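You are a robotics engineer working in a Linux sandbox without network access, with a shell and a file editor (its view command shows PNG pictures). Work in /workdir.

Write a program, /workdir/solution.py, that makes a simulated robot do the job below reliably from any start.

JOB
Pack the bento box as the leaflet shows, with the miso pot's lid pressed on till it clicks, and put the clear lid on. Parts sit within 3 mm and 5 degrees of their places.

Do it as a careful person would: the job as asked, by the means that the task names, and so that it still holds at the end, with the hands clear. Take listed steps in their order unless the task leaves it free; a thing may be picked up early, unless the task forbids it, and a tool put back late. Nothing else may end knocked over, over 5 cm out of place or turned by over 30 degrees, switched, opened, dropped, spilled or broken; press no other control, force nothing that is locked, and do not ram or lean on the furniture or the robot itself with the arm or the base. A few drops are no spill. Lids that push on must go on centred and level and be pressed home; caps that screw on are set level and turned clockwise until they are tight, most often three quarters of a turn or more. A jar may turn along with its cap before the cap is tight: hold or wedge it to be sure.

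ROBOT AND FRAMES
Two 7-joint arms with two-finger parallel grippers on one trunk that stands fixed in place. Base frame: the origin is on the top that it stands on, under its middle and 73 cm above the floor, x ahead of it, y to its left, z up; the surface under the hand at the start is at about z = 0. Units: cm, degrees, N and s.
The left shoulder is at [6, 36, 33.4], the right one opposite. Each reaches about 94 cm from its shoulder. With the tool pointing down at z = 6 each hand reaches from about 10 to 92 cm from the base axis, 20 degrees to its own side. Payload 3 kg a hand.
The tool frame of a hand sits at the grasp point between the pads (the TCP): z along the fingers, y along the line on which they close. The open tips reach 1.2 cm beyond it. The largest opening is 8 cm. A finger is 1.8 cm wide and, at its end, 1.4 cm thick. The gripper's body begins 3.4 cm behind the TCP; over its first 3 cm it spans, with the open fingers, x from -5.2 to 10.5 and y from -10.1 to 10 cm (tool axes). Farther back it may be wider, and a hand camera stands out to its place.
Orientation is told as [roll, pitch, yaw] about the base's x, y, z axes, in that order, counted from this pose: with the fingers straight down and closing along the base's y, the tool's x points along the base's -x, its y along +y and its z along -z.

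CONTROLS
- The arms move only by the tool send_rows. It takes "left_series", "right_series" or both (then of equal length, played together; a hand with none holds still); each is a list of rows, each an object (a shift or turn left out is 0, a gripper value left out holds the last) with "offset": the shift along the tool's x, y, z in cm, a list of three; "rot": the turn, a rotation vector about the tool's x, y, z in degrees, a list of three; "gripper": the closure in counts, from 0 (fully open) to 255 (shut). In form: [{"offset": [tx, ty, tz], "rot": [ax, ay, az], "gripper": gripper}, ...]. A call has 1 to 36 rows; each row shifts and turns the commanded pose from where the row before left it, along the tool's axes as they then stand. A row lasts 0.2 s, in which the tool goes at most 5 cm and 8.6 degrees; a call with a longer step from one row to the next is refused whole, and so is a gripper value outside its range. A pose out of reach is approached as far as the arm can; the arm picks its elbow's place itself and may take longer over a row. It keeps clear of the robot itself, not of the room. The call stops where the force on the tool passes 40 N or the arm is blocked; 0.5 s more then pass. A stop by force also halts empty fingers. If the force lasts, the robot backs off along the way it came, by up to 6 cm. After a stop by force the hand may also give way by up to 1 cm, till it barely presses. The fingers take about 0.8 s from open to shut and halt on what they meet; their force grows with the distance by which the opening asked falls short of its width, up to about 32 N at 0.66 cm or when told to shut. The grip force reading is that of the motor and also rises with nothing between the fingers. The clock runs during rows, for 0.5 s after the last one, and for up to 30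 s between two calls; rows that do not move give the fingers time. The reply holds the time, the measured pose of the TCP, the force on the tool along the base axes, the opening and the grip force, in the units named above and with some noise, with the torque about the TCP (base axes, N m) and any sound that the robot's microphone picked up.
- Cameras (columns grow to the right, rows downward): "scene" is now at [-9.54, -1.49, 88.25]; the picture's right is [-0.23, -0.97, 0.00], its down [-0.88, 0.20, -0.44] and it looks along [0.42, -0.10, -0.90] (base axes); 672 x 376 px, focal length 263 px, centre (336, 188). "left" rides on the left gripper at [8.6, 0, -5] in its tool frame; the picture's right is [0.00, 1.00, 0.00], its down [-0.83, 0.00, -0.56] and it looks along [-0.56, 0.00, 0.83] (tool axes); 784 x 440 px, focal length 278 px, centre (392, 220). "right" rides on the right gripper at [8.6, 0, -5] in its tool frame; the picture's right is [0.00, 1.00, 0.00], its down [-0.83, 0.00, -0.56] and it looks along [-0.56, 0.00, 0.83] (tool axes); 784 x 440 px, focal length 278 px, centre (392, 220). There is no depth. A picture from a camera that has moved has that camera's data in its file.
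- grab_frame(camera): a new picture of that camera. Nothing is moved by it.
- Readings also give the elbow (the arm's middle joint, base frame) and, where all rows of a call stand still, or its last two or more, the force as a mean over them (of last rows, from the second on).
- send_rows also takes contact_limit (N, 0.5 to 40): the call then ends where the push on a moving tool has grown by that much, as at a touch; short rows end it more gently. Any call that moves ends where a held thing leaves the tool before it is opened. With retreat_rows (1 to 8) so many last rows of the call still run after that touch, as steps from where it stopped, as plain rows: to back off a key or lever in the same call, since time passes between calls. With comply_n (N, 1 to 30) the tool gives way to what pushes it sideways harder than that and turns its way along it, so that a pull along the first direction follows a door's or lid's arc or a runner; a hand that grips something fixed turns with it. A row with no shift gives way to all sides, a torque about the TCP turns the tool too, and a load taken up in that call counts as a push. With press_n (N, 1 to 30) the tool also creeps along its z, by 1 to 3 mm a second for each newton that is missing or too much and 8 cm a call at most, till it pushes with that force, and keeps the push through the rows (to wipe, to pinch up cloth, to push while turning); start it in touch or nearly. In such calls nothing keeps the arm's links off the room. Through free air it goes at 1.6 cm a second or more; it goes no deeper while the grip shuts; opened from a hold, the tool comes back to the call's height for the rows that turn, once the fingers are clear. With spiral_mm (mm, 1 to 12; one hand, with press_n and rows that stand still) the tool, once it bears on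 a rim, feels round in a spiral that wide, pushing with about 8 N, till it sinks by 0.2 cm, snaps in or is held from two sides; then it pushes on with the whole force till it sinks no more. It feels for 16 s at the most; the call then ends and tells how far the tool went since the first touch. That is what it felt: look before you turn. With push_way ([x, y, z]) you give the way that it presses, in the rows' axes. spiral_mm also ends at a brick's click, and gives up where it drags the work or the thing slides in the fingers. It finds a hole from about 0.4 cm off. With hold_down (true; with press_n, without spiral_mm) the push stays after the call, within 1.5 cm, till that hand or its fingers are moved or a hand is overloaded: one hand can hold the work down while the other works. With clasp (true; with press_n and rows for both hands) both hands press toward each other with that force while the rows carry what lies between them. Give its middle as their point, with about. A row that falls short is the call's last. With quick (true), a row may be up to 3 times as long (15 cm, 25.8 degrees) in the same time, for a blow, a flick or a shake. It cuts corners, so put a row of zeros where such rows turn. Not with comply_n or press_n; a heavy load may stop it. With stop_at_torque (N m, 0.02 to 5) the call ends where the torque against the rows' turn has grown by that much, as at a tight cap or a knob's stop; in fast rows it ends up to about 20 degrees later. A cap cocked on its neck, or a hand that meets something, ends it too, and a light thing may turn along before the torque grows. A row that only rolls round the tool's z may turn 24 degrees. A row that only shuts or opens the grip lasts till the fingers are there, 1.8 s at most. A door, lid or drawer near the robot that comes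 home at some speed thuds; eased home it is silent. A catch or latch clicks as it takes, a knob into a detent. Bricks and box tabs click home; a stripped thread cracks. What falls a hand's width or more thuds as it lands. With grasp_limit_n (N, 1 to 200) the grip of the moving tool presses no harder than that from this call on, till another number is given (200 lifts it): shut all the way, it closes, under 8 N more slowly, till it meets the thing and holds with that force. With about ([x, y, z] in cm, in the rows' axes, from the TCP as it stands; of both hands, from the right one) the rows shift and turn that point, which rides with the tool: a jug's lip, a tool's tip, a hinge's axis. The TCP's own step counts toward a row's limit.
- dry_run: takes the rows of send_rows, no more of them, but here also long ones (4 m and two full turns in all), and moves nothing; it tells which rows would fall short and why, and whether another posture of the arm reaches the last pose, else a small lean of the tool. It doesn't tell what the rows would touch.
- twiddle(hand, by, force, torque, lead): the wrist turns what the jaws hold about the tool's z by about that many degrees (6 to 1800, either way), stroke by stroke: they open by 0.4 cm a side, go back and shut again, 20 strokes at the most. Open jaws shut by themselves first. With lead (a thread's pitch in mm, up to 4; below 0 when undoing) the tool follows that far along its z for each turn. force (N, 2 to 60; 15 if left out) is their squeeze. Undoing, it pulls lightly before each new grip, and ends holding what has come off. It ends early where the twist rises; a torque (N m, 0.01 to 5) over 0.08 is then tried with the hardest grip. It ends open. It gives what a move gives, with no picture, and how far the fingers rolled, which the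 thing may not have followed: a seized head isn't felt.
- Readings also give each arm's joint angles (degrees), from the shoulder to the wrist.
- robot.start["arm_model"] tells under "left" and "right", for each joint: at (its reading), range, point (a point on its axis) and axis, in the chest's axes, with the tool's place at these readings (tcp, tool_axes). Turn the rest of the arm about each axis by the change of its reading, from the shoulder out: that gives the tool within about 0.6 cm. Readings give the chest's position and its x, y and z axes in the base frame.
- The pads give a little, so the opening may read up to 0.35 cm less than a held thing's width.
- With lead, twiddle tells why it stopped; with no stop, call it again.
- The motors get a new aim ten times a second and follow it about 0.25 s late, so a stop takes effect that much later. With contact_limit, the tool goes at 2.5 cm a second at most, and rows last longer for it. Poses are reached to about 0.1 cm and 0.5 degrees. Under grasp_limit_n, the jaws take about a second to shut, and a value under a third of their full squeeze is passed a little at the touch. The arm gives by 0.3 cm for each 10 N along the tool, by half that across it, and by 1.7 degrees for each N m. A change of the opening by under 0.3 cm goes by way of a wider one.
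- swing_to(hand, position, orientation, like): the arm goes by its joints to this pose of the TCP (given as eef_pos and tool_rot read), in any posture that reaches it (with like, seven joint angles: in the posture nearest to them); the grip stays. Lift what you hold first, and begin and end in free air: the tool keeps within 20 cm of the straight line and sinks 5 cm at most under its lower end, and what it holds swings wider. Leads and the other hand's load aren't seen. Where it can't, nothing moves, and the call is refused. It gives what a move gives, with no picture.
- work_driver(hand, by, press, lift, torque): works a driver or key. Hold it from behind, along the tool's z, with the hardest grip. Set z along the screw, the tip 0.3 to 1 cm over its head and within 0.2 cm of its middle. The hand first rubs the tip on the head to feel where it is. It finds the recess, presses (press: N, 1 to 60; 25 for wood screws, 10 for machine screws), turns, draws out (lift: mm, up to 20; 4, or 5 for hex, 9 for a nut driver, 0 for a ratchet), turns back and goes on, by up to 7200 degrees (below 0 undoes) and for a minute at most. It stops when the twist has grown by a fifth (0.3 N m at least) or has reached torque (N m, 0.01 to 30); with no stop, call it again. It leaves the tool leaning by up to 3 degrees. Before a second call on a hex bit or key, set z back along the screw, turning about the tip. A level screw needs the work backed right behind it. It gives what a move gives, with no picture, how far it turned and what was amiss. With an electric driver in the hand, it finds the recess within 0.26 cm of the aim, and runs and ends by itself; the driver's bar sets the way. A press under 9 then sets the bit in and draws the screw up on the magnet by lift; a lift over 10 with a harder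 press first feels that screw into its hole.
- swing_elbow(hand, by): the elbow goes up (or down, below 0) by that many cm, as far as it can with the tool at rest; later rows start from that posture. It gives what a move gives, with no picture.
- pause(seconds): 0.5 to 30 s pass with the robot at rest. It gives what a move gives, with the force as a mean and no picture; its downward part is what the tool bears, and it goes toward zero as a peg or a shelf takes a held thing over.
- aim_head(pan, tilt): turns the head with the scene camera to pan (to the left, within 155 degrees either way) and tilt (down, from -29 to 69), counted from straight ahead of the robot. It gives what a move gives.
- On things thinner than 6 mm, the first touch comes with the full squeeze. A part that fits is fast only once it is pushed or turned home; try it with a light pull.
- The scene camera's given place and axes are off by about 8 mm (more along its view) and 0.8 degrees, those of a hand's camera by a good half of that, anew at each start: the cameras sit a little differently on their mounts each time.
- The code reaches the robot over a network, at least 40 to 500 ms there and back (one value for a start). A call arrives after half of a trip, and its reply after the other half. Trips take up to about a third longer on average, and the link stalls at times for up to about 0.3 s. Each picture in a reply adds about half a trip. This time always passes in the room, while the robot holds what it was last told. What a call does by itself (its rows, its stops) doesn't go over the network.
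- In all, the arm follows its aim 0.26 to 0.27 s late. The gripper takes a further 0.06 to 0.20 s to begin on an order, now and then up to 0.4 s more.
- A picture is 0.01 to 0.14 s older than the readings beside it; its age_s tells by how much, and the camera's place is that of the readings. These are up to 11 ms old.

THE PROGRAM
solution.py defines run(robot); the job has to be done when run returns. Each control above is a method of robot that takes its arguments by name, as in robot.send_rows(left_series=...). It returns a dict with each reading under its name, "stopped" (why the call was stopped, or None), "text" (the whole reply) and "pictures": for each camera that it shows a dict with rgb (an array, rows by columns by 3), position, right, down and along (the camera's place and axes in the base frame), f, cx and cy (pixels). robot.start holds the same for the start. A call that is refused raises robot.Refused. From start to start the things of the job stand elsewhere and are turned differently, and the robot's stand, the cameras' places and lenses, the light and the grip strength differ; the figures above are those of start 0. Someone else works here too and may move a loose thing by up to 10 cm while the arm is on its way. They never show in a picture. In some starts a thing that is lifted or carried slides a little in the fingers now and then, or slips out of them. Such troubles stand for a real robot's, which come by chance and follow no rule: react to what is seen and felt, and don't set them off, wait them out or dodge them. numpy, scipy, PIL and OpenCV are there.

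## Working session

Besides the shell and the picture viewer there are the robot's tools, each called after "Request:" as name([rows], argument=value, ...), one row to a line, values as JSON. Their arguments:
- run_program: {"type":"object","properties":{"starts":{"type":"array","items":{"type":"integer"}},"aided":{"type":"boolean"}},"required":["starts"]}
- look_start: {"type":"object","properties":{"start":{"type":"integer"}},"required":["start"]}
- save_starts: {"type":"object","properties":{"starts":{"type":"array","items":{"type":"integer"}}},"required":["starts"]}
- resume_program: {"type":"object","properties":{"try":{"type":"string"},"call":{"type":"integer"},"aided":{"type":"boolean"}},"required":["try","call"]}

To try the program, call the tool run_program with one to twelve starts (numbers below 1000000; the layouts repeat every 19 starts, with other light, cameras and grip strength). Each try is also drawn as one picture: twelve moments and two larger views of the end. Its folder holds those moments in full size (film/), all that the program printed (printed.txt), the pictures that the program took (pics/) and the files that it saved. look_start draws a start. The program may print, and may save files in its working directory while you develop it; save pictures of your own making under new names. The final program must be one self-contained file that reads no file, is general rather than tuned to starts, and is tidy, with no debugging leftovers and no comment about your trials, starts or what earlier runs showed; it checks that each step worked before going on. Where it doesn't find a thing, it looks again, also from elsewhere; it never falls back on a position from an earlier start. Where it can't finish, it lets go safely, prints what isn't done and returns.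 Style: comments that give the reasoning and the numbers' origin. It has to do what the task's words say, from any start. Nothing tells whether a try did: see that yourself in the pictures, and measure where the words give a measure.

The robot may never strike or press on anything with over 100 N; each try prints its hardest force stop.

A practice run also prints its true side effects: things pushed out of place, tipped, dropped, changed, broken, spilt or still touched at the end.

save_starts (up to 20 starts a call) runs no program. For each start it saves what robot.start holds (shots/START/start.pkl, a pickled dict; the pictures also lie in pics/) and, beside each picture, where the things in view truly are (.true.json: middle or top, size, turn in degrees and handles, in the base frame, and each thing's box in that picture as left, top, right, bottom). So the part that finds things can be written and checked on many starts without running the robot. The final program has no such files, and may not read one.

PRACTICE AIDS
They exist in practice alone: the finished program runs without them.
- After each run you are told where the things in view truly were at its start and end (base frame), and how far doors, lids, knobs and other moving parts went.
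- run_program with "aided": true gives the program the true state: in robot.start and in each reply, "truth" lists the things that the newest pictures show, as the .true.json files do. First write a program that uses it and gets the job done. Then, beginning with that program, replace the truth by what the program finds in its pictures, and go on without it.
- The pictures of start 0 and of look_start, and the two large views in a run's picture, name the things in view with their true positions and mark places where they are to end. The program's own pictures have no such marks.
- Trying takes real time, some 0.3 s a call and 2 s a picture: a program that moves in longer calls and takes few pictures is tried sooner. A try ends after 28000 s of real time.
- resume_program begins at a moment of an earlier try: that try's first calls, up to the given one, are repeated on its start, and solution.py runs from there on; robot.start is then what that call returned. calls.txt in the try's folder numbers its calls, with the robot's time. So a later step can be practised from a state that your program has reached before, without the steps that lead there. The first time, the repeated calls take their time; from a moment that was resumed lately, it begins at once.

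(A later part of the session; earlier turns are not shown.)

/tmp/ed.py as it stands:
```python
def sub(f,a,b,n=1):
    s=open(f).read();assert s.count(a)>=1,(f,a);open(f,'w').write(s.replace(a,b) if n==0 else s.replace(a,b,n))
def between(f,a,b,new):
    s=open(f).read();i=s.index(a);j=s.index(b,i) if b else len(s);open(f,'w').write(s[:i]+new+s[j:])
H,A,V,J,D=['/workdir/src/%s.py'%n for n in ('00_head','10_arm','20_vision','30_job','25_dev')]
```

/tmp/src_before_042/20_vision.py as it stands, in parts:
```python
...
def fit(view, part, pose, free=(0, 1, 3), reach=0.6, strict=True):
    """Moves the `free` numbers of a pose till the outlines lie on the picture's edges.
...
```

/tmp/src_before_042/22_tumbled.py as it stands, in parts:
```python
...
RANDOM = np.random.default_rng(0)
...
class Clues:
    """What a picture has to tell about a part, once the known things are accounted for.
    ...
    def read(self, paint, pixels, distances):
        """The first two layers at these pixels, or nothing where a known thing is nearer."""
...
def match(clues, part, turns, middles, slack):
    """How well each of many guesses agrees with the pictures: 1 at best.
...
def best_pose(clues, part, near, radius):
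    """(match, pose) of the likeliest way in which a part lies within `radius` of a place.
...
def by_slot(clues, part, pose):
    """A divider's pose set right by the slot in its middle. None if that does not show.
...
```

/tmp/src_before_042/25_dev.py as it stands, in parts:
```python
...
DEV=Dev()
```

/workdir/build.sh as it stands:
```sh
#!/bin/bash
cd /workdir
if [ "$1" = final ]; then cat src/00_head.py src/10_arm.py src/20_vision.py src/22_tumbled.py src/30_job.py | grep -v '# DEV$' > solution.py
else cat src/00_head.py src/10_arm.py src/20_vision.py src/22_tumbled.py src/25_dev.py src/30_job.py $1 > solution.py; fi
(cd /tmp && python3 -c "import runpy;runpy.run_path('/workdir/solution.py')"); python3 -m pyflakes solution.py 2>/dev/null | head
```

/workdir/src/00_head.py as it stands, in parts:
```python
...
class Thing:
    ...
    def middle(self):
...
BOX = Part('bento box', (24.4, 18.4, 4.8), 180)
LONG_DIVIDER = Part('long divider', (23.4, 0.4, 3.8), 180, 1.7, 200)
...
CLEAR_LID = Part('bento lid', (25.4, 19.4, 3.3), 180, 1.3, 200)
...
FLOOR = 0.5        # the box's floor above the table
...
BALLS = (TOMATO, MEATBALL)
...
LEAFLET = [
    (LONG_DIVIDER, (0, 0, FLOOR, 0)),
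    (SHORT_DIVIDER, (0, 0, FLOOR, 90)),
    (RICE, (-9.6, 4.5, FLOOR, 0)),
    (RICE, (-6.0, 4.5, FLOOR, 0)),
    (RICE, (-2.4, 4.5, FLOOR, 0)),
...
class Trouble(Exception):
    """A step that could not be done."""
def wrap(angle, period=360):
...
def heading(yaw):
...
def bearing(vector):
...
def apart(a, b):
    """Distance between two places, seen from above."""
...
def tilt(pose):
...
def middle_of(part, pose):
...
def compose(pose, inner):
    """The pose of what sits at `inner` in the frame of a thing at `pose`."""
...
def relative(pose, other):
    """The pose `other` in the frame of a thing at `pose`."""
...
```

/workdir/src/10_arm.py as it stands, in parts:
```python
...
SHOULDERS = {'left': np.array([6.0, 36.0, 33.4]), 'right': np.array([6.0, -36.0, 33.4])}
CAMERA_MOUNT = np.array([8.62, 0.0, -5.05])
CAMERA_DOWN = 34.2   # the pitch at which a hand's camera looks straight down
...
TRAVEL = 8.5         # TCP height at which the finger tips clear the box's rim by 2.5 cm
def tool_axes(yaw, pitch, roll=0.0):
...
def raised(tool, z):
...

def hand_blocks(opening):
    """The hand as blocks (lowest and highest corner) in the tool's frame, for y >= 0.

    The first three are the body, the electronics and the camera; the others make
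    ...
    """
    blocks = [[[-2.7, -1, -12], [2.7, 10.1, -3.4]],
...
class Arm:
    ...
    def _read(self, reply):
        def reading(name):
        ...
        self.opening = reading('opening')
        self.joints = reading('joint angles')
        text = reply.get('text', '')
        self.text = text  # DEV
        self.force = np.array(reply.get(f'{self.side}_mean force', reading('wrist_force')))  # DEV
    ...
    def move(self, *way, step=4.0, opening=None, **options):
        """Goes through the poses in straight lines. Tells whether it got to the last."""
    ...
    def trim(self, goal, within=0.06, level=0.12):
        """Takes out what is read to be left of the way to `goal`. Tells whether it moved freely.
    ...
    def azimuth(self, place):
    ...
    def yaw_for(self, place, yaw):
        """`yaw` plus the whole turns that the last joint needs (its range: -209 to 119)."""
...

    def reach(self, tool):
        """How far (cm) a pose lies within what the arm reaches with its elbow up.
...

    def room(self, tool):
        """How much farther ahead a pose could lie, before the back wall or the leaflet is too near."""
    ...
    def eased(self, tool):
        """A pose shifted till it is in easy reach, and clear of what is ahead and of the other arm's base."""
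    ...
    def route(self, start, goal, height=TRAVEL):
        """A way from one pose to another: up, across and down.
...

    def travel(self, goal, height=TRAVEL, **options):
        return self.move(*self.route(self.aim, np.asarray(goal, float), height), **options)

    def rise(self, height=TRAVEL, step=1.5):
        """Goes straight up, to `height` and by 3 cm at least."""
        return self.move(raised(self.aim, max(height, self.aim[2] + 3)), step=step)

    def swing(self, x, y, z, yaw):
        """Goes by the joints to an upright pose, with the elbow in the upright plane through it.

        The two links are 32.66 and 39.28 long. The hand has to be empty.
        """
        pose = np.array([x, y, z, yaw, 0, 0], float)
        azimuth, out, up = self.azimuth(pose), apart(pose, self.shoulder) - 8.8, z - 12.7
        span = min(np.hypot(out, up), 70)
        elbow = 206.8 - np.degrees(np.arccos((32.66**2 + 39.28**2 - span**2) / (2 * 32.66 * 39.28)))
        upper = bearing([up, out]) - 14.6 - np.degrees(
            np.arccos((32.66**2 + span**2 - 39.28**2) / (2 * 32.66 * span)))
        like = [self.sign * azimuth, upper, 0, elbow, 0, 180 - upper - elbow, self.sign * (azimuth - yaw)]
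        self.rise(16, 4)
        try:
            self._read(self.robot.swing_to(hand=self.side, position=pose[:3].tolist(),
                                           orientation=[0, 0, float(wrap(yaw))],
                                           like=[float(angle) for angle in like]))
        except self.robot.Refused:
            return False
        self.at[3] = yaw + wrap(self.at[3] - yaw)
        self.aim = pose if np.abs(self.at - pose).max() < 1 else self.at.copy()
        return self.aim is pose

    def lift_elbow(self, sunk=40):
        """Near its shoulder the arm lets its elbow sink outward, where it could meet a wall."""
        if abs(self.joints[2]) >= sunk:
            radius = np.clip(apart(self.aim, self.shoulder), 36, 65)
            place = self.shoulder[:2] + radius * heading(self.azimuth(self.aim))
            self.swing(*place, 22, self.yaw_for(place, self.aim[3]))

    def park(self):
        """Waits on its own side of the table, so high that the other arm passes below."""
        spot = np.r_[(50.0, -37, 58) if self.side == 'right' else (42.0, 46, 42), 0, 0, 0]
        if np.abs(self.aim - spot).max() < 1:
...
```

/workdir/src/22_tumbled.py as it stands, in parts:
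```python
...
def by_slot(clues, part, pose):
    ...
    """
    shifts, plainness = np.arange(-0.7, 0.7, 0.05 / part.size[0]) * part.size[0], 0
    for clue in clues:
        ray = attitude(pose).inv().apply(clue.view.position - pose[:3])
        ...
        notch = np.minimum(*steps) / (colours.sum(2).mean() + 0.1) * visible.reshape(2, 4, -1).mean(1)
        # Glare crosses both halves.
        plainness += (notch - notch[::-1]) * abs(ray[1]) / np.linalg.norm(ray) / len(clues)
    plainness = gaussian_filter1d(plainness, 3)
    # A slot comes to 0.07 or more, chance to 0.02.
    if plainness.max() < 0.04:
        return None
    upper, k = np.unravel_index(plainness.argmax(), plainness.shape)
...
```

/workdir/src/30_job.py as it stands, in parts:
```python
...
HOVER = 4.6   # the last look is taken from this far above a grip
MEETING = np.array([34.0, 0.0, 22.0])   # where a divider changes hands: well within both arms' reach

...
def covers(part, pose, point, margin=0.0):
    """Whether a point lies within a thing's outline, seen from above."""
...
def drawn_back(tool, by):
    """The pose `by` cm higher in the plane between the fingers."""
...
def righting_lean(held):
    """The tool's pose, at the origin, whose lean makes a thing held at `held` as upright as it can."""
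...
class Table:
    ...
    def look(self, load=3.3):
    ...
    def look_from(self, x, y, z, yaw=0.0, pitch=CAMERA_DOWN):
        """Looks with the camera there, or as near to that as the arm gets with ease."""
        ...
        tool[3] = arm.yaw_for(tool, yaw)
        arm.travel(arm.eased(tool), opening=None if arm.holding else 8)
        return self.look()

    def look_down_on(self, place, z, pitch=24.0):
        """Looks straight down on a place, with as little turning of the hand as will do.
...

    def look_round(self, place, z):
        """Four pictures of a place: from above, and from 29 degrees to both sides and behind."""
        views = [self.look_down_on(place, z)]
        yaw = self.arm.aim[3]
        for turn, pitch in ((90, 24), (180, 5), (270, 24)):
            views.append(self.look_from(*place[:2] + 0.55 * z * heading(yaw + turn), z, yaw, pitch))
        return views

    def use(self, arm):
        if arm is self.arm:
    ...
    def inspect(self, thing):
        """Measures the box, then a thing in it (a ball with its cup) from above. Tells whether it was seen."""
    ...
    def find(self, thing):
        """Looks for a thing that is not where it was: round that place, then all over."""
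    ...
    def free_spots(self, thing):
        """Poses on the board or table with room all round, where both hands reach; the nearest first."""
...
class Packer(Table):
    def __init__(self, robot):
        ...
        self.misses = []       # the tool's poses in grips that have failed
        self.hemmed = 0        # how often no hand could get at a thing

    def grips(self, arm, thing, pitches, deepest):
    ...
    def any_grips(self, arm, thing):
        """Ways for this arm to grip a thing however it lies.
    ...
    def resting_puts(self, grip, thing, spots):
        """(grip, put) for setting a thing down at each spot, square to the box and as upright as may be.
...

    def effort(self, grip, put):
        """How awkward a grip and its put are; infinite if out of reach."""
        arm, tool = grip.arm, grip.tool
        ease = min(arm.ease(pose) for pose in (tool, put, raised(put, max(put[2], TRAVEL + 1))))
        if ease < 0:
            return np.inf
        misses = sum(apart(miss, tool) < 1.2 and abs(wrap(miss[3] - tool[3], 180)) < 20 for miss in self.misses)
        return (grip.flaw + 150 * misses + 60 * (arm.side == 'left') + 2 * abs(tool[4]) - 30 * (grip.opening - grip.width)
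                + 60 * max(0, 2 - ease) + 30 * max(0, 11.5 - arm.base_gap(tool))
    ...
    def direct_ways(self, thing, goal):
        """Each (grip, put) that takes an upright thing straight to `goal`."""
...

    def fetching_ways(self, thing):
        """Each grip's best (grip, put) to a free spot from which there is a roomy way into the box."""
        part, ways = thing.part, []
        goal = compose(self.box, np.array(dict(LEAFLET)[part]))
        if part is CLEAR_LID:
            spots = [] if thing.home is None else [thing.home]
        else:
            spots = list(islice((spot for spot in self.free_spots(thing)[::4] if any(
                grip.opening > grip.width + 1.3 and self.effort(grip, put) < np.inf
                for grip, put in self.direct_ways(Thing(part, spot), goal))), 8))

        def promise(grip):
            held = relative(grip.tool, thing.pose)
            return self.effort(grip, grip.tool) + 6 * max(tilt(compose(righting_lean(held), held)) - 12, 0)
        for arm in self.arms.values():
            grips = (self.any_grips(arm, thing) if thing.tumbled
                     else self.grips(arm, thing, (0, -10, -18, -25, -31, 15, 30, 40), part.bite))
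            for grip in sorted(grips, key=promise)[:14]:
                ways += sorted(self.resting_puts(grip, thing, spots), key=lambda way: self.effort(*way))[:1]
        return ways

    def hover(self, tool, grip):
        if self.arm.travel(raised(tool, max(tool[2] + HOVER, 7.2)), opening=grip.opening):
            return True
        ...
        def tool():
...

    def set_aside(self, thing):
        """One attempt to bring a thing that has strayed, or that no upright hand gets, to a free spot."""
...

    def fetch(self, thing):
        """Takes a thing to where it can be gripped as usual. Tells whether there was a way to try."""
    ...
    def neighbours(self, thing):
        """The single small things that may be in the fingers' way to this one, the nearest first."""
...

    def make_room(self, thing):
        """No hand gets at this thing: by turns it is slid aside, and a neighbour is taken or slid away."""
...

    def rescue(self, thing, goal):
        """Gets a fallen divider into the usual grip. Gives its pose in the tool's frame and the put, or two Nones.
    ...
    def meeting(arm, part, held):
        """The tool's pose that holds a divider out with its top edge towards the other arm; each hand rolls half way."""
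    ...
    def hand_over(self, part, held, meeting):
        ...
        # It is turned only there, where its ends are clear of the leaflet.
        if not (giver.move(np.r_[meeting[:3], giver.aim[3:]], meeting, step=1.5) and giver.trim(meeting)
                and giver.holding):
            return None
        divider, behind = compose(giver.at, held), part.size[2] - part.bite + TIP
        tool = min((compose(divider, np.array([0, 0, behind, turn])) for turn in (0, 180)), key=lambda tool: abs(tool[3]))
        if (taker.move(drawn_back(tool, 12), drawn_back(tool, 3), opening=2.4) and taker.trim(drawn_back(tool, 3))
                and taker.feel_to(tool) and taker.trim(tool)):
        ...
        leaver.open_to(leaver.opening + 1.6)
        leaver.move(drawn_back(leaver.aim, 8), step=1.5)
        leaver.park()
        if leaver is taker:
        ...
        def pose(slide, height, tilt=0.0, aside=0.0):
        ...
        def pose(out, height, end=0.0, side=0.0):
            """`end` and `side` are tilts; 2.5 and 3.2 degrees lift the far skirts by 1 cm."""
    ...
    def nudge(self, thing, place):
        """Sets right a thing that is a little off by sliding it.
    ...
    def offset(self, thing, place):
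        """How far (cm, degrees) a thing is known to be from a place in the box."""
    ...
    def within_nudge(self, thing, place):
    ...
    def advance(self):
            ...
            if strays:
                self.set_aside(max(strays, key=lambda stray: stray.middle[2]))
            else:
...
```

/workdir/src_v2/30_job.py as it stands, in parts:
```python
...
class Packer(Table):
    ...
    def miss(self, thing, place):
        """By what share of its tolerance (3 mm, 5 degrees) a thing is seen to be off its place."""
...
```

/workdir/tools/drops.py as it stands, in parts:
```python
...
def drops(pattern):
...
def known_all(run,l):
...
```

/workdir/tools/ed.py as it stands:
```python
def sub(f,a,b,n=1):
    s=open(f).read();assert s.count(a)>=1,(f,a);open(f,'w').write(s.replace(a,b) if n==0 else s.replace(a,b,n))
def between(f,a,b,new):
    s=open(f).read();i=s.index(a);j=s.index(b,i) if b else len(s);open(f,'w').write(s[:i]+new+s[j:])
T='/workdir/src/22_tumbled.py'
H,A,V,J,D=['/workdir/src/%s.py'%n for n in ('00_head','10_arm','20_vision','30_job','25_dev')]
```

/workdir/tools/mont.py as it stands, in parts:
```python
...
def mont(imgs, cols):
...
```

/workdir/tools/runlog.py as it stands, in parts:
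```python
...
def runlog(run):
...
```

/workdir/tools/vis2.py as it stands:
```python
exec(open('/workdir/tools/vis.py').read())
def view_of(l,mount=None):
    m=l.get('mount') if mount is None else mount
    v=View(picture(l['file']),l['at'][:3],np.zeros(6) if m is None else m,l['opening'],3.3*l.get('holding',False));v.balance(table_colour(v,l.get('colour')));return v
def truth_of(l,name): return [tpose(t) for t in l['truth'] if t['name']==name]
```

```bash
cd /workdir && cat > /tmp/e5.py <<'E'
exec(open('/workdir/tools/ed.py').read())
sub(A,'''def hand_blocks(opening):''','''def bend(wrist):
    """The upper arm's lean forward and the elbow's inner angle, for a wrist this far from the shoulder."""
    span = np.clip(np.linalg.norm(wrist), 10, 70)
    at_shoulder, at_elbow = (np.degrees(np.arccos((UPPER_ARM**2 + side**2 - opposite**2) / (2 * UPPER_ARM * side)))
                             for side, opposite in ((span, FOREARM), (FOREARM, span)))
    return bearing([wrist[2], np.hypot(*wrist[:2])]) - at_shoulder, at_elbow


def hand_blocks(opening):''')
sub(A,'''CAMERA_MOUNT =''','''UPPER_ARM, FOREARM = 32.66, 39.28   # from joint to joint, by the arm's model
CAMERA_MOUNT =''')
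sub(A,'''        self.joints = reading('joint angles')
''','''        self.joints = reading('joint angles')
        self.elbow_out = self.sign * (self.shoulder[1] - reading('elbow')[1])
''')
between(A,'    def reach(self, tool):','    def room(','''    def wrist(self, tool):
        """The wrist, from the shoulder: by the arm's model 20.7 behind the TCP and 8.8 beside the tool's axis."""
        along = tool_axes(*tool[3:])[:, 2]
        flange = tool[:3] - 20.7 * along - self.shoulder
        outward = np.append(flange[:2], 0)
        outward -= (outward @ along) * along
        return flange - 8.8 * outward / np.linalg.norm(outward)

    def reach(self, tool):
        """How far (cm) a pose lies within what the arm reaches with its elbow up.

        The wrist can be from 21.1 to 71.9 away from the shoulder. With the hand high and near,
        the elbow goes back, and so outward; more than 5 cm of that could meet a side wall.
        """
        wrist = self.wrist(tool)
        span, back = np.linalg.norm(wrist), -UPPER_ARM * heading(bend(wrist)[0])[1]
        return min(span - 21.3, 70.5 - span, 5 - max(back, 0) * self.sign * heading(bearing(wrist))[1])

''')
between(A,'    def travel(self',None,'''    def travel(self, goal, height=TRAVEL, **options):
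        if self.elbow_out > 4:
            self.lift_elbow()
        return self.move(*self.route(self.aim, np.asarray(goal, float), height), **options)

    def rise(self):
        """Goes straight up, to the height for travel and by 3 cm at least."""
        return self.move(raised(self.aim, max(TRAVEL, self.aim[2] + 3)), step=1.5)

    def swing(self, pose):
        """Goes by the joints to an upright pose, with the elbow in the upright plane through it.

        The hand has to be empty. The joints' zeros are offset by 14.6 and 206.8 degrees.
        """
        azimuth, (upper, elbow) = self.azimuth(pose), bend(self.wrist(pose))
        upper, elbow = upper - 14.6, 206.8 - elbow
        like = [self.sign * azimuth, upper, 0, elbow, 0, 180 - upper - elbow, self.sign * (azimuth - pose[3])]
        # The way may sink by 5 cm. Stretched out, the arm may have to draw in before it can rise.
        if self.aim[2] < 15 and not self.move(raised(self.aim, 16)):
            drawn = self.aim - np.r_[10 * heading(self.azimuth(self.aim)), 0, 0, 0, 0]
            self.move(drawn, raised(drawn, 16))
        try:
            self._read(self.robot.swing_to(hand=self.side, position=pose[:3].tolist(),
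                                           orientation=[0, 0, float(wrap(pose[3]))],
                                           like=[float(angle) for angle in like]))
        except self.robot.Refused:
            return False
        self.at[3] = pose[3] + wrap(self.at[3] - pose[3])
        self.aim = pose if np.abs(self.at - pose).max() < 1 else self.at.copy()
        return self.aim is pose

    def lift_elbow(self, sunk=12):
        """From move to move the arm lets its elbow sink aside, where it is awkward and could meet a wall."""
        if abs(self.joints[2]) < sunk:
            return
        if self.holding:
            self._read(self.robot.swing_elbow(hand=self.side, by=30))
        else:
            radius = np.clip(apart(self.aim, self.shoulder), 40, 62)
            place = self.shoulder[:2] + radius * heading(self.azimuth(self.aim))
            self.swing(self.eased(np.r_[place, 22, self.yaw_for(place, self.aim[3]), 0, 0]))

    def park(self):
        """Waits on its own side of the table, so high that the other arm passes below."""
        spot = np.r_[(50.0, -37, 58) if self.side == 'right' else (42.0, 46, 42), 0, 0, 0]
        if np.abs(self.aim - spot).max() > 1 and not self.swing(spot):
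            self.lift_elbow(0)
            if not (self.swing(spot) or self.travel(spot, height=16)):
                raise Trouble(f'the {self.side} arm does not get out of the way')
''')
sub(J,'''        arm.travel(arm.eased(tool), opening=None if arm.holding else 8)
        return self.look()
''','''        tool, opening = arm.eased(tool), None if arm.holding else 8
        if not arm.travel(tool, opening=opening):
            arm.lift_elbow(0)
            arm.travel(tool, opening=opening)
        return self.look()
''')
sub(J,"MEETING = np.array([34.0, 0.0, 22.0])","MEETING = np.array([39.0, 3.0, 20.0])")
sub(J,'''        if not (giver.move(np.r_[meeting[:3], giver.aim[3:]], meeting, step=1.5) and giver.trim(meeting)
                and giver.holding):
            return None
''','''        for pose in np.linspace(np.r_[meeting[:3], giver.aim[3:]], meeting, 3):
            if not giver.move(pose, step=1.5):
                return None
            giver.lift_elbow()
        if not (giver.trim(meeting) and giver.holding):
            return None
''')
sub(J,'''        if (taker.move(drawn_back(tool, 12), drawn_back(tool, 3), opening=2.4)''','''        taker.swing(raised(drawn_back(tool, 18) * [1, 1, 1, 1, 0, 0], 28))
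        if (taker.move(drawn_back(tool, 12), drawn_back(tool, 3), opening=2.4)''')
sub(J,'''        leaver.move(drawn_back(leaver.aim, 8), step=1.5)
''','''        leaver.move(drawn_back(leaver.aim, 4), drawn_back(leaver.aim, 4) + [0, 12 * -leaver.sign, -2, 0, 0, 0], step=1.5)
''')
E
grep -n "rise(\|\.swing(" src/*.py | grep -v "arm.rise()" ; python3 - <<'E'
s=open('/tmp/e5.py').read()
# keep the hand-over retreat as it was for now
i=s.index("sub(J,'''        if (taker.move(drawn_back(tool, 12)")
open('/tmp/e5.py','w').write(s[:i])
E
python3 /tmp/e5.py && ./build.sh /tmp/exp_rec.py; grep -n "rise(\|\.swing(" src/*.py | grep -v "arm.rise()"
```

```text
src/10_arm.py:252:    def rise(self, height=TRAVEL, step=1.5):
src/10_arm.py:268:        self.rise(16, 4)
src/10_arm.py:284:            self.swing(*place, 22, self.yaw_for(place, self.aim[3]))
src/10_arm.py:291:        self.rise(16, 4)
src/10_arm.py:292:        if not (self.travel(spot, height=16) or self.swing(*spot[:4])):
src/10_arm.py:269:    def rise(self):
src/10_arm.py:304:            self.swing(self.eased(np.r_[place, 22, self.yaw_for(place, self.aim[3]), 0, 0]))
src/10_arm.py:309:        if np.abs(self.aim - spot).max() > 1 and not self.swing(spot):
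src/10_arm.py:311:            if not (self.swing(spot) or self.travel(spot, height=16)):
```

```bash
cd /workdir && grep -nE "\[pic|examine long" runs/042_start37/notes.txt | sed -n 14,50p | cut -c1-110; ls runs/042_start37/pics | head -3; cat tools/mont.py
```

```text
39:   [pic 13 call 37 t 80 lost]
42:   [pic 14 call 40 t 84 locate_box]
44:   [pic 15 call 42 t 85 look_round]
45:   [pic 16 call 44 t 88 look_round]
46:   [pic 17 call 46 t 90 look_round]
47:   [pic 18 call 48 t 93 look_round]
48:   examine long divider 0.32 [ 35.39 -16.02   0.46] [-86.82   1.21  94.68] tilt 95 true [33.7, -8.5, 5.0] y
49:   [pic 19 call 50 t 102 find]
51:   [pic 20 call 52 t 108 find]
53:   [pic 21 call 54 t 113 look_round]
54:   [pic 22 call 56 t 116 look_round]
55:   [pic 23 call 58 t 118 look_round]
56:   [pic 24 call 60 t 121 look_round]
57:   examine long divider 0.17 [ 35.69 -20.77   2.  ] [-85.    -4.17  80.11] tilt 80 true [33.7, -8.5, 5.0] y
58:   [pic 25 call 62 t 128 find]
60:   [pic 26 call 64 t 135 find]
62:   [pic 27 call 66 t 141 look_round]
63:   [pic 28 call 68 t 144 look_round]
64:   [pic 29 call 70 t 146 look_round]
65:   [pic 30 call 72 t 149 look_round]
66:   examine long divider 0.34 [33.59 -8.44  5.15] [-88.27 -11.86  -2.61] tilt 12 true [33.7, -8.5, 5.0] yaw 
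67:   [pic 31 call 74 t 157 find]
69:   [pic 32 call 76 t 162 find]
71:   [pic 33 call 78 t 167 look_round]
72:   [pic 34 call 80 t 170 look_round]
73:   [pic 35 call 82 t 173 look_round]
74:   [pic 36 call 84 t 176 look_round]
76:   examine long divider 0.40 [ 35.33 -15.76   0.89] [91.6   3.19 93.08] tilt 93 true [33.7, -8.5, 5.0] yaw 
77:   [pic 37 call 86 t 182 look_round]
78:   [pic 38 call 88 t 186 look_round]
79:   [pic 39 call 90 t 188 look_round]
80:   [pic 40 call 92 t 191 look_round]
81:   examine long divider 0.30 [ 33.54 -10.05   3.71] [-88.67  -5.73  -2.5 ] tilt 6 true [33.7, -8.5, 5.0] ya
82:   [pic 41 call 94 t 198 find]
84:   [pic 42 call 96 t 203 find]
86:   [pic 43 call 98 t 209 look_round]
87:   [pic 44 call 100 t 211 look_round]
000_left.json
000_left.png
000_right.json
import sys, cv2, numpy as np
def mont(imgs, cols):
    h=max(i.shape[0] for i in imgs); w=max(i.shape[1] for i in imgs)
    rows=(len(imgs)+cols-1)//cols
    M=np.zeros((rows*h,cols*w,3),np.uint8)
    for k,i in enumerate(imgs):
        r,c=divmod(k,cols); M[r*h:r*h+i.shape[0],c*w:c*w+i.shape[1]]=i
    return M
if __name__=='__main__':
    out=sys.argv[1]; cols=int(sys.argv[2]); sc=float(sys.argv[3])
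    ims=[]
    for f in sys.argv[4:]:
        i=cv2.imread(f); i=cv2.resize(i,None,fx=sc,fy=sc,interpolation=cv2.INTER_CUBIC if sc>1 else cv2.INTER_AREA)
        cv2.putText(i,f[-40:],(3,12),0,0.4,(0,255,255),1); ims.append(i)
    cv2.imwrite(out,mont(ims,cols))
```

```bash
cd /workdir && ls runs/042_start37/pics/*.png | sed -n 29,36p; python3 - <<'E'
import glob,cv2,sys
sys.path.insert(0,'tools');from mont import mont
fs=sorted(f for f in glob.glob('runs/042_start37/pics/*.png') if '/000_' not in f)
cv2.imwrite('view/a.png',mont([cv2.imread(f) for f in fs[27:31]],2))
E
sed -n 1,60p tools/drops.py
```

```text
runs/042_start37/pics/078_right.png
runs/042_start37/pics/081_right.png
runs/042_start37/pics/083_right.png
runs/042_start37/pics/086_right.png
runs/042_start37/pics/088_right.png
runs/042_start37/pics/090_right.png
runs/042_start37/pics/093_right.png
runs/042_start37/pics/095_right.png
exec(open('/workdir/tools/vis2.py').read())
import glob,os
def drops(pattern):
    out=[]
    for d in sorted(glob.glob('/workdir/runs/'+pattern)):
        r=os.path.basename(d);L=runlog(r)
        for i,l in enumerate(L):
            if l['tag'].startswith('search:') and i+4<len(L) and L[i+4]['tag'].startswith('round:'):
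                name=l['tag'][7:];known=[p for n,p in l['things'] if n==name]
                c=[t for t in L[i+1]['truth'] if t['name']==name and all(apart(t['centre'],p)>1 for p in known)]
                cam=view_of(L[i+1]).position if 0 else L[i+1]['at'][:3]+tool_axes(*L[i+1]['at'][3:])@CAMERA_MOUNT
                t=min(c,key=lambda t:apart(t['centre'],cam)) if c else None
                out.append(dict(run=r,i=i,name=name,search=l,round=L[i+1:i+5],truth=t,spot=np.array(t['centre']) if t else np.r_[cam[:2],1]))
    return out
def crops(d,half=4.0,size=150,extra=None):
    ims=[]
    for l in d['round']:
        v=view_of(l);u=v.project(d['spot']);h=int(half*v.focal/np.linalg.norm(v.position-d['spot']));k=size/(2*h)
        im=np.clip(v.rgb*200,0,255).astype(np.uint8)[:,:,::-1]
        M=np.array([[k,0,size/2-k*u[0]],[0,k,size/2-k*u[1]]]);im=cv2.warpAffine(im,M,(size,size),flags=cv2.INTER_CUBIC)
        if extra is not None:
            for p in extra(v): cv2.circle(im,tuple(np.round(M@np.r_[p,1]).astype(int)),0,(255,0,255),-1)
        ims.append(im)
    im=np.hstack(ims)
    cv2.putText(im,'%s %d %s'%(d['run'][4:].replace('start',''),d['i'],'t%d'%d['truth']['tilt'] if d['truth'] else ''),(2,12),0,0.42,(0,255,255),1)
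    return im
def sheet(ims,cols=2,name='view/a.png'):
    ims=ims+[0*ims[0]]*(-len(ims)%cols)
    cv2.imwrite('/workdir/'+name,np.vstack([np.hstack(ims[i:i+cols]) for i in range(0,len(ims),cols)]))
def known_of(l):
    K=[Thing(BOX,l['box'])]
    for n,p in l['things']:
        part=PARTS[n];c=[t for t in l['truth'] if t['name']==n and apart(t['centre'],p)<1.5]
        if c and c[0]['tilt']<5: p=tpose(c[0])
        K.append(Thing(part,p))
    return K
def centre(part,pose): return placed(pose,[0,0,part.size[2]/2])
def mesh_px(v,part,pose):
    out=[]
    for rings,_ in SOLIDS[part]:
        P=rings.reshape(-1,3)
        if part.size[0]<10:
            Q,_=outline(v,pose,P);out.append(v.project(placed(pose,Q)));out.append(v.project(placed(pose,rings[-3])))
        else: out.append(v.project(placed(pose,P)))
    return np.vstack(out)
import re
def known_all(run,l):
    m=[x for x in open('/workdir/runs/'+run+'/notes.txt') if x.startswith('leaflet')][-1]
    return known_of(l)+[Thing(SHEET,np.array(re.search(r'\[(.*?)\]',m)[1].split(),float))]
```

View /workdir/view/a.png

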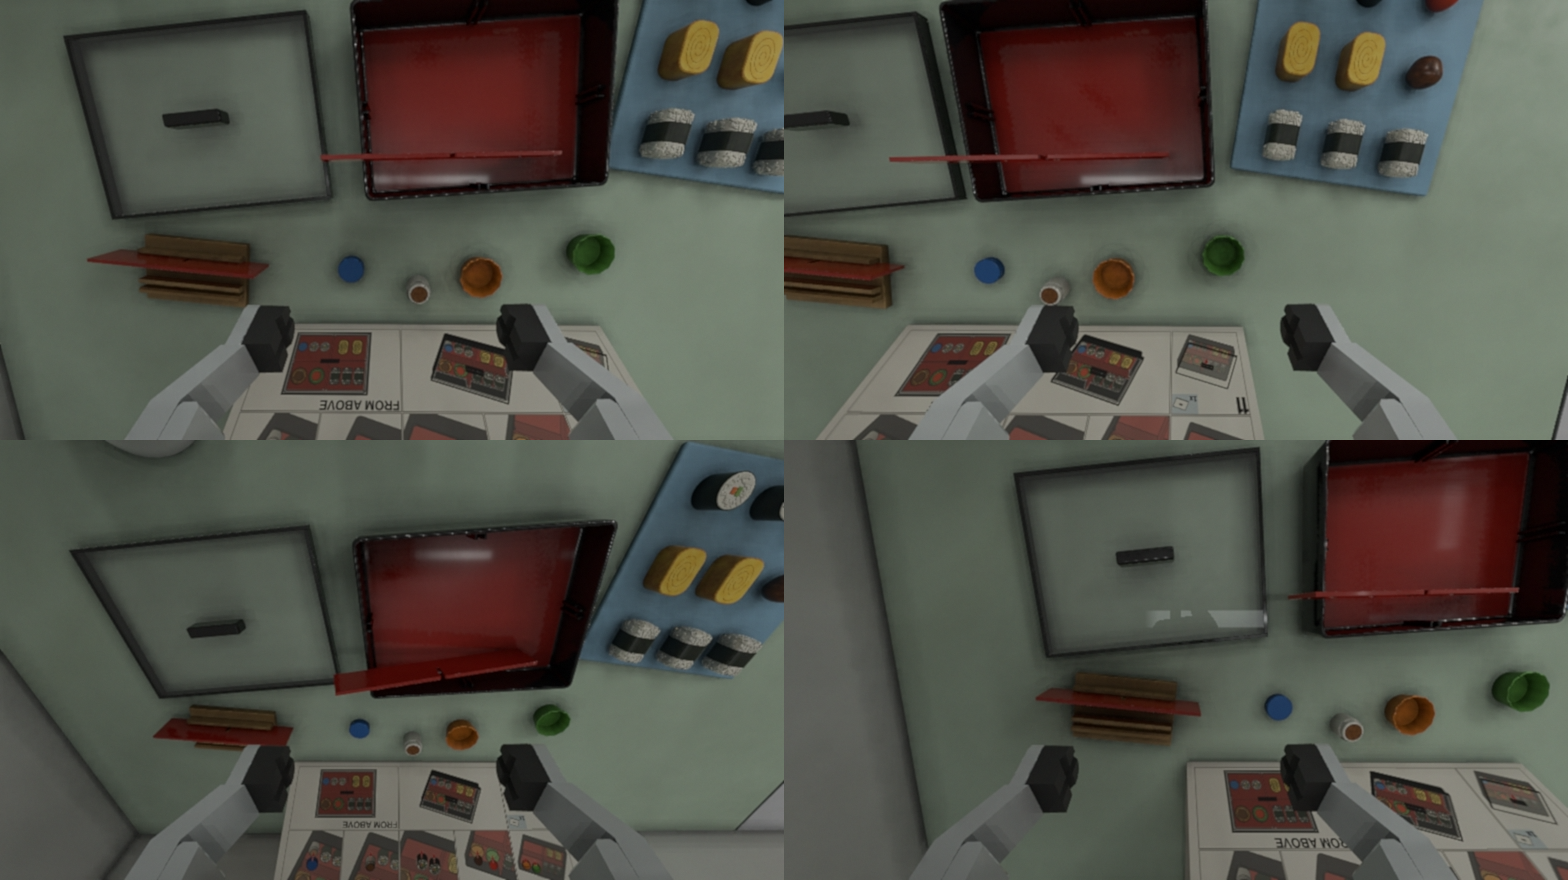

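```bash
cd /workdir && cat > /tmp/e6.py <<'E'
exec(open('/workdir/tools/ed.py').read())
sub(T,"    shifts, plainness = np.arange(-0.7, 0.7, 0.05 / part.size[0]) * part.size[0], 0\n","    shifts, plainness, facing = np.arange(-0.7, 0.7, 0.05 / part.size[0]) * part.size[0], 0, []\n")
sub(T,'''        # Glare crosses both halves.
        plainness += (notch - notch[::-1]) * abs(ray[1]) / np.linalg.norm(ray) / len(clues)
    plainness = gaussian_filter1d(plainness, 3)
    # A slot comes to 0.07 or more, chance to 0.02.
    if plainness.max() < 0.04:
''','''        facing.append(abs(ray[1]) / np.linalg.norm(ray))
        # Glare crosses both halves.
        plainness += (notch - notch[::-1]) * facing[-1]
    plainness = gaussian_filter1d(plainness, 3) / max(sum(facing), 0.8)
    note('   slot plainness', plainness.max(), np.array(facing))  # DEV
    # A slot comes to 0.07 or more, chance to 0.02.
    if plainness.max() < 0.04:
''')
between(J,"    def look_round(self","    def use(self",'''    def look_round(self, place, z):
        """Four pictures of a place: from above, and from 29 degrees to three sides."""
        views = [self.look_down_on(place, z)]
        yaw = self.arm.aim[3]
        for turn, pitch in ((65, 32), (180, 5), (295, 32)):
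            views.append(self.look_from(*place[:2] + 0.55 * z * heading(yaw + turn), z, yaw, pitch))
        return views

''')
E
python3 /tmp/e6.py; ./build.sh /tmp/exp_rec.py; cat tools/vis2.py | head -40; cat > /tmp/t3.py <<'E'
exec(open('/workdir/tools/drops.py').read())
import sys
def note(*a): print(*a)
by_slot.__globals__['note']=note
run='042_start37';L=runlog(run)
for i in (15,27,37):
    l=L[i];K=[k for k in known_all(run,l) if k.part is not LONG_DIVIDER]
    views=[view_of(x) for x in L[i:i+4]];clues=[Clues(v,LONG_DIVIDER,K) for v in views]
    near=np.r_[views[0].position[:2],0]
    s,p=best_pose(clues,LONG_DIVIDER,near,12);print(i,near,round(s,2),middle_of(LONG_DIVIDER,p),p[3:])
E
python3 /tmp/t3.py
```

```text
exec(open('/workdir/tools/vis.py').read())
def view_of(l,mount=None):
    m=l.get('mount') if mount is None else mount
    v=View(picture(l['file']),l['at'][:3],np.zeros(6) if m is None else m,l['opening'],3.3*l.get('holding',False));v.balance(table_colour(v,l.get('colour')));return v
def truth_of(l,name): return [tpose(t) for t in l['truth'] if t['name']==name]
   slot plainness 0.1354233528106061 [0.92 0.67 0.76 0.98]
   slot plainness 0.06593495123412718 [0.94 0.79 0.95 0.91]
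15 [30.4  -6.91  0.  ] 0.32 [ 35.45 -16.04   0.27] [-86.65   0.79  90.59]
   slot plainness 0.1163882575032178 [0.96 0.96 0.9  0.77]
   slot plainness 0.09022053104149494 [0.79 0.97 0.75 0.6 ]
27 [ 35.13 -13.58   0.  ] 0.2 [33.97  7.38  0.21] [92.19  0.34 88.12]
   slot plainness 0.06735682884947568 [0.93 0.97 0.89 0.74]
   slot plainness 0.08275240592433712 [0.77 0.95 0.61 0.58]
37 [ 34.91 -15.77   0.  ] 0.25 [33.78  7.29  0.51] [ 96.04  -0.09 103.47]
```

```bash
cd /workdir && cat > /tmp/e7.py <<'E'
exec(open('/workdir/tools/ed.py').read())
sub(J,"        self.hemmed = 0        # how often no hand could get at a thing\n","")
between(J,'    def effort(self','        return (grip.flaw + 150','''    def effort(self, grip, put):
        """How awkward a grip and its put are; infinite if out of reach, or if the grip has failed twice."""
        arm, tool = grip.arm, grip.tool
        ease = min(arm.ease(pose) for pose in (tool, put, raised(put, max(put[2], TRAVEL + 1))))
        misses = sum(apart(miss, tool) < 1.2 and abs(wrap(miss[3] - tool[3], 180)) < 20 for miss in self.misses)
        if ease < 0 or misses > 1:
            return np.inf
''')
between(J,'    def fetching_ways','    def hover','''    def fetching_ways(self, thing):
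        """Each grip's best (grip, put) to a free spot from which there is a roomy way into the box."""
        part, grips = thing.part, []
        goal = compose(self.box, np.array(dict(LEAFLET)[part]))

        def promise(grip):
            held = relative(grip.tool, thing.pose)
            return self.effort(grip, grip.tool) + 6 * max(tilt(compose(righting_lean(held), held)) - 12, 0)

        def roomy(spot):
            return any(grip.opening > grip.width + 1.3 and self.effort(grip, put) < np.inf
                       for grip, put in self.direct_ways(Thing(part, spot), goal))
        for arm in self.arms.values():
            grips += sorted(self.any_grips(arm, thing) if thing.tumbled else
                            self.grips(arm, thing, (0, -10, -18, -25, -31, 15, 30, 40), part.bite), key=promise)[:14]
        if part is CLEAR_LID:
            spots = [] if thing.home is None else [thing.home]
        else:
            spots = list(islice(filter(roomy, self.free_spots(thing)[::4]), 8)) if grips else []
        return [way for grip in grips
                for way in sorted(self.resting_puts(grip, thing, spots), key=lambda way: self.effort(*way))[:1]]

''')
between(J,'    def set_aside(self','    def fetch(self','''    def set_aside(self, *things):
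        """One attempt to bring to a free spot one of these things, which have strayed or which no upright hand gets."""
        if not any(self.fetch(thing) for thing in things):
            self.make_room(things[RANDOM.integers(len(things))])

''')
between(J,'    def make_room(self','    def rescue','''    def line_up(self, thing):
        """Nudges a thing to its compartment's middle line, where the fingers fit. Tells whether it was off it."""
        x, y, _, turn = relative(self.box, thing.pose)[:4]
        place = np.array([x, np.copysign(4.5, y), FLOOR, 0 if thing.part.period == 180 else turn])
        shift, turn = self.offset(thing, place)
        off = (covers(BOX, self.box, thing.pose) and thing.part not in BALLS and self.within_nudge(thing, place)
               and (shift > 0.2 or turn > 4))
        if off:
            self.nudge(thing, place)
            self.inspect(thing)
        return off

    def make_room(self, thing):
        """No hand gets at this thing: it is slid aside, or a neighbour is taken or slid away."""
        self.shaken |= covers(BOX, self.box, thing.middle)
        means = [(self.line_up, thing), *product((self.fetch, self.line_up, self.drag), self.neighbours(thing))]
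        # What does not help must not be all that is ever tried.
        means.insert(RANDOM.choice([0, len(means)]), (self.drag, thing))
        if next((means for means in means if means[0](means[1])), None) != (self.drag, thing):
            self.find(thing)

''')
sub(J,"        if next((means for means in means if means[0](means[1])), None) != (self.drag, thing):\n            self.find(thing)\n",
"""        for how, what in means:
            if how(what):
                break
        if what is not thing:
            self.find(thing)
""")
sub(J,"self.set_aside(max(strays, key=lambda stray: stray.middle[2]))","self.set_aside(*sorted(strays, key=lambda stray: -stray.middle[2]))")
E
python3 /tmp/e7.py; ./build.sh; cat > /tmp/t4.py <<'E'
exec(open('/tmp/t2.py').read().split("if __name__")[0])
# does the new reach limit bite on any grip or put of the last runs?
P=Packer(R);n=0
for f in sorted(glob.glob('/workdir/runs/04[02]_start*/notes.txt')):
    for l in open(f):
        m=re.match(r'(BRING|RIGHTING).*?(left|right) \[(.*?)\] \S+ put \[(.*?)\]',l)
        if m:
            a=P.arms[m[2]]
            for p in (m[3],m[4]):
                t=np.array(p.split(),float)
                for tool in (t,raised(t,max(t[2],12))):
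                    w=a.wrist(tool);s=np.linalg.norm(w);old=min(s-21.3,70.5-s);n+=1
                    if a.reach(tool)<min(old,2)-.01: print(f[14:25],l[:30],m[2],tool,round(old,1),round(a.reach(tool),1))
print(n)
E
python3 /tmp/t4.py
```

```text
1540
```

```bash
cd /workdir; ls; wc -l src/*.py solution.py; ls runs | tail -15; cat build.sh
```

```text
build.sh
dev
pics
runs
shots
solution.py
src
src_v1
src_v2
start0
tools
view
   173 src/00_head.py
   312 src/10_arm.py
    27 src/20_truth.py
   450 src/20_vision.py
   276 src/22_tumbled.py
    59 src/25_dev.py
  1374 src/30_job.py
  2644 solution.py
  5315 total
041_start29
041_start32
041_start33
041_start34
041_start35
041_start36
042_start21
042_start29
042_start32
042_start34
042_start35
042_start36
042_start37
042_start38
043_start29
#!/bin/bash
cd /workdir
if [ "$1" = final ]; then cat src/00_head.py src/10_arm.py src/20_vision.py src/22_tumbled.py src/30_job.py | grep -v '# DEV$' > solution.py
else cat src/00_head.py src/10_arm.py src/20_vision.py src/22_tumbled.py src/25_dev.py src/30_job.py $1 > solution.py; fi
(cd /tmp && python3 -c "import runpy;runpy.run_path('/workdir/solution.py')"); python3 -m pyflakes solution.py 2>/dev/null | head
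```

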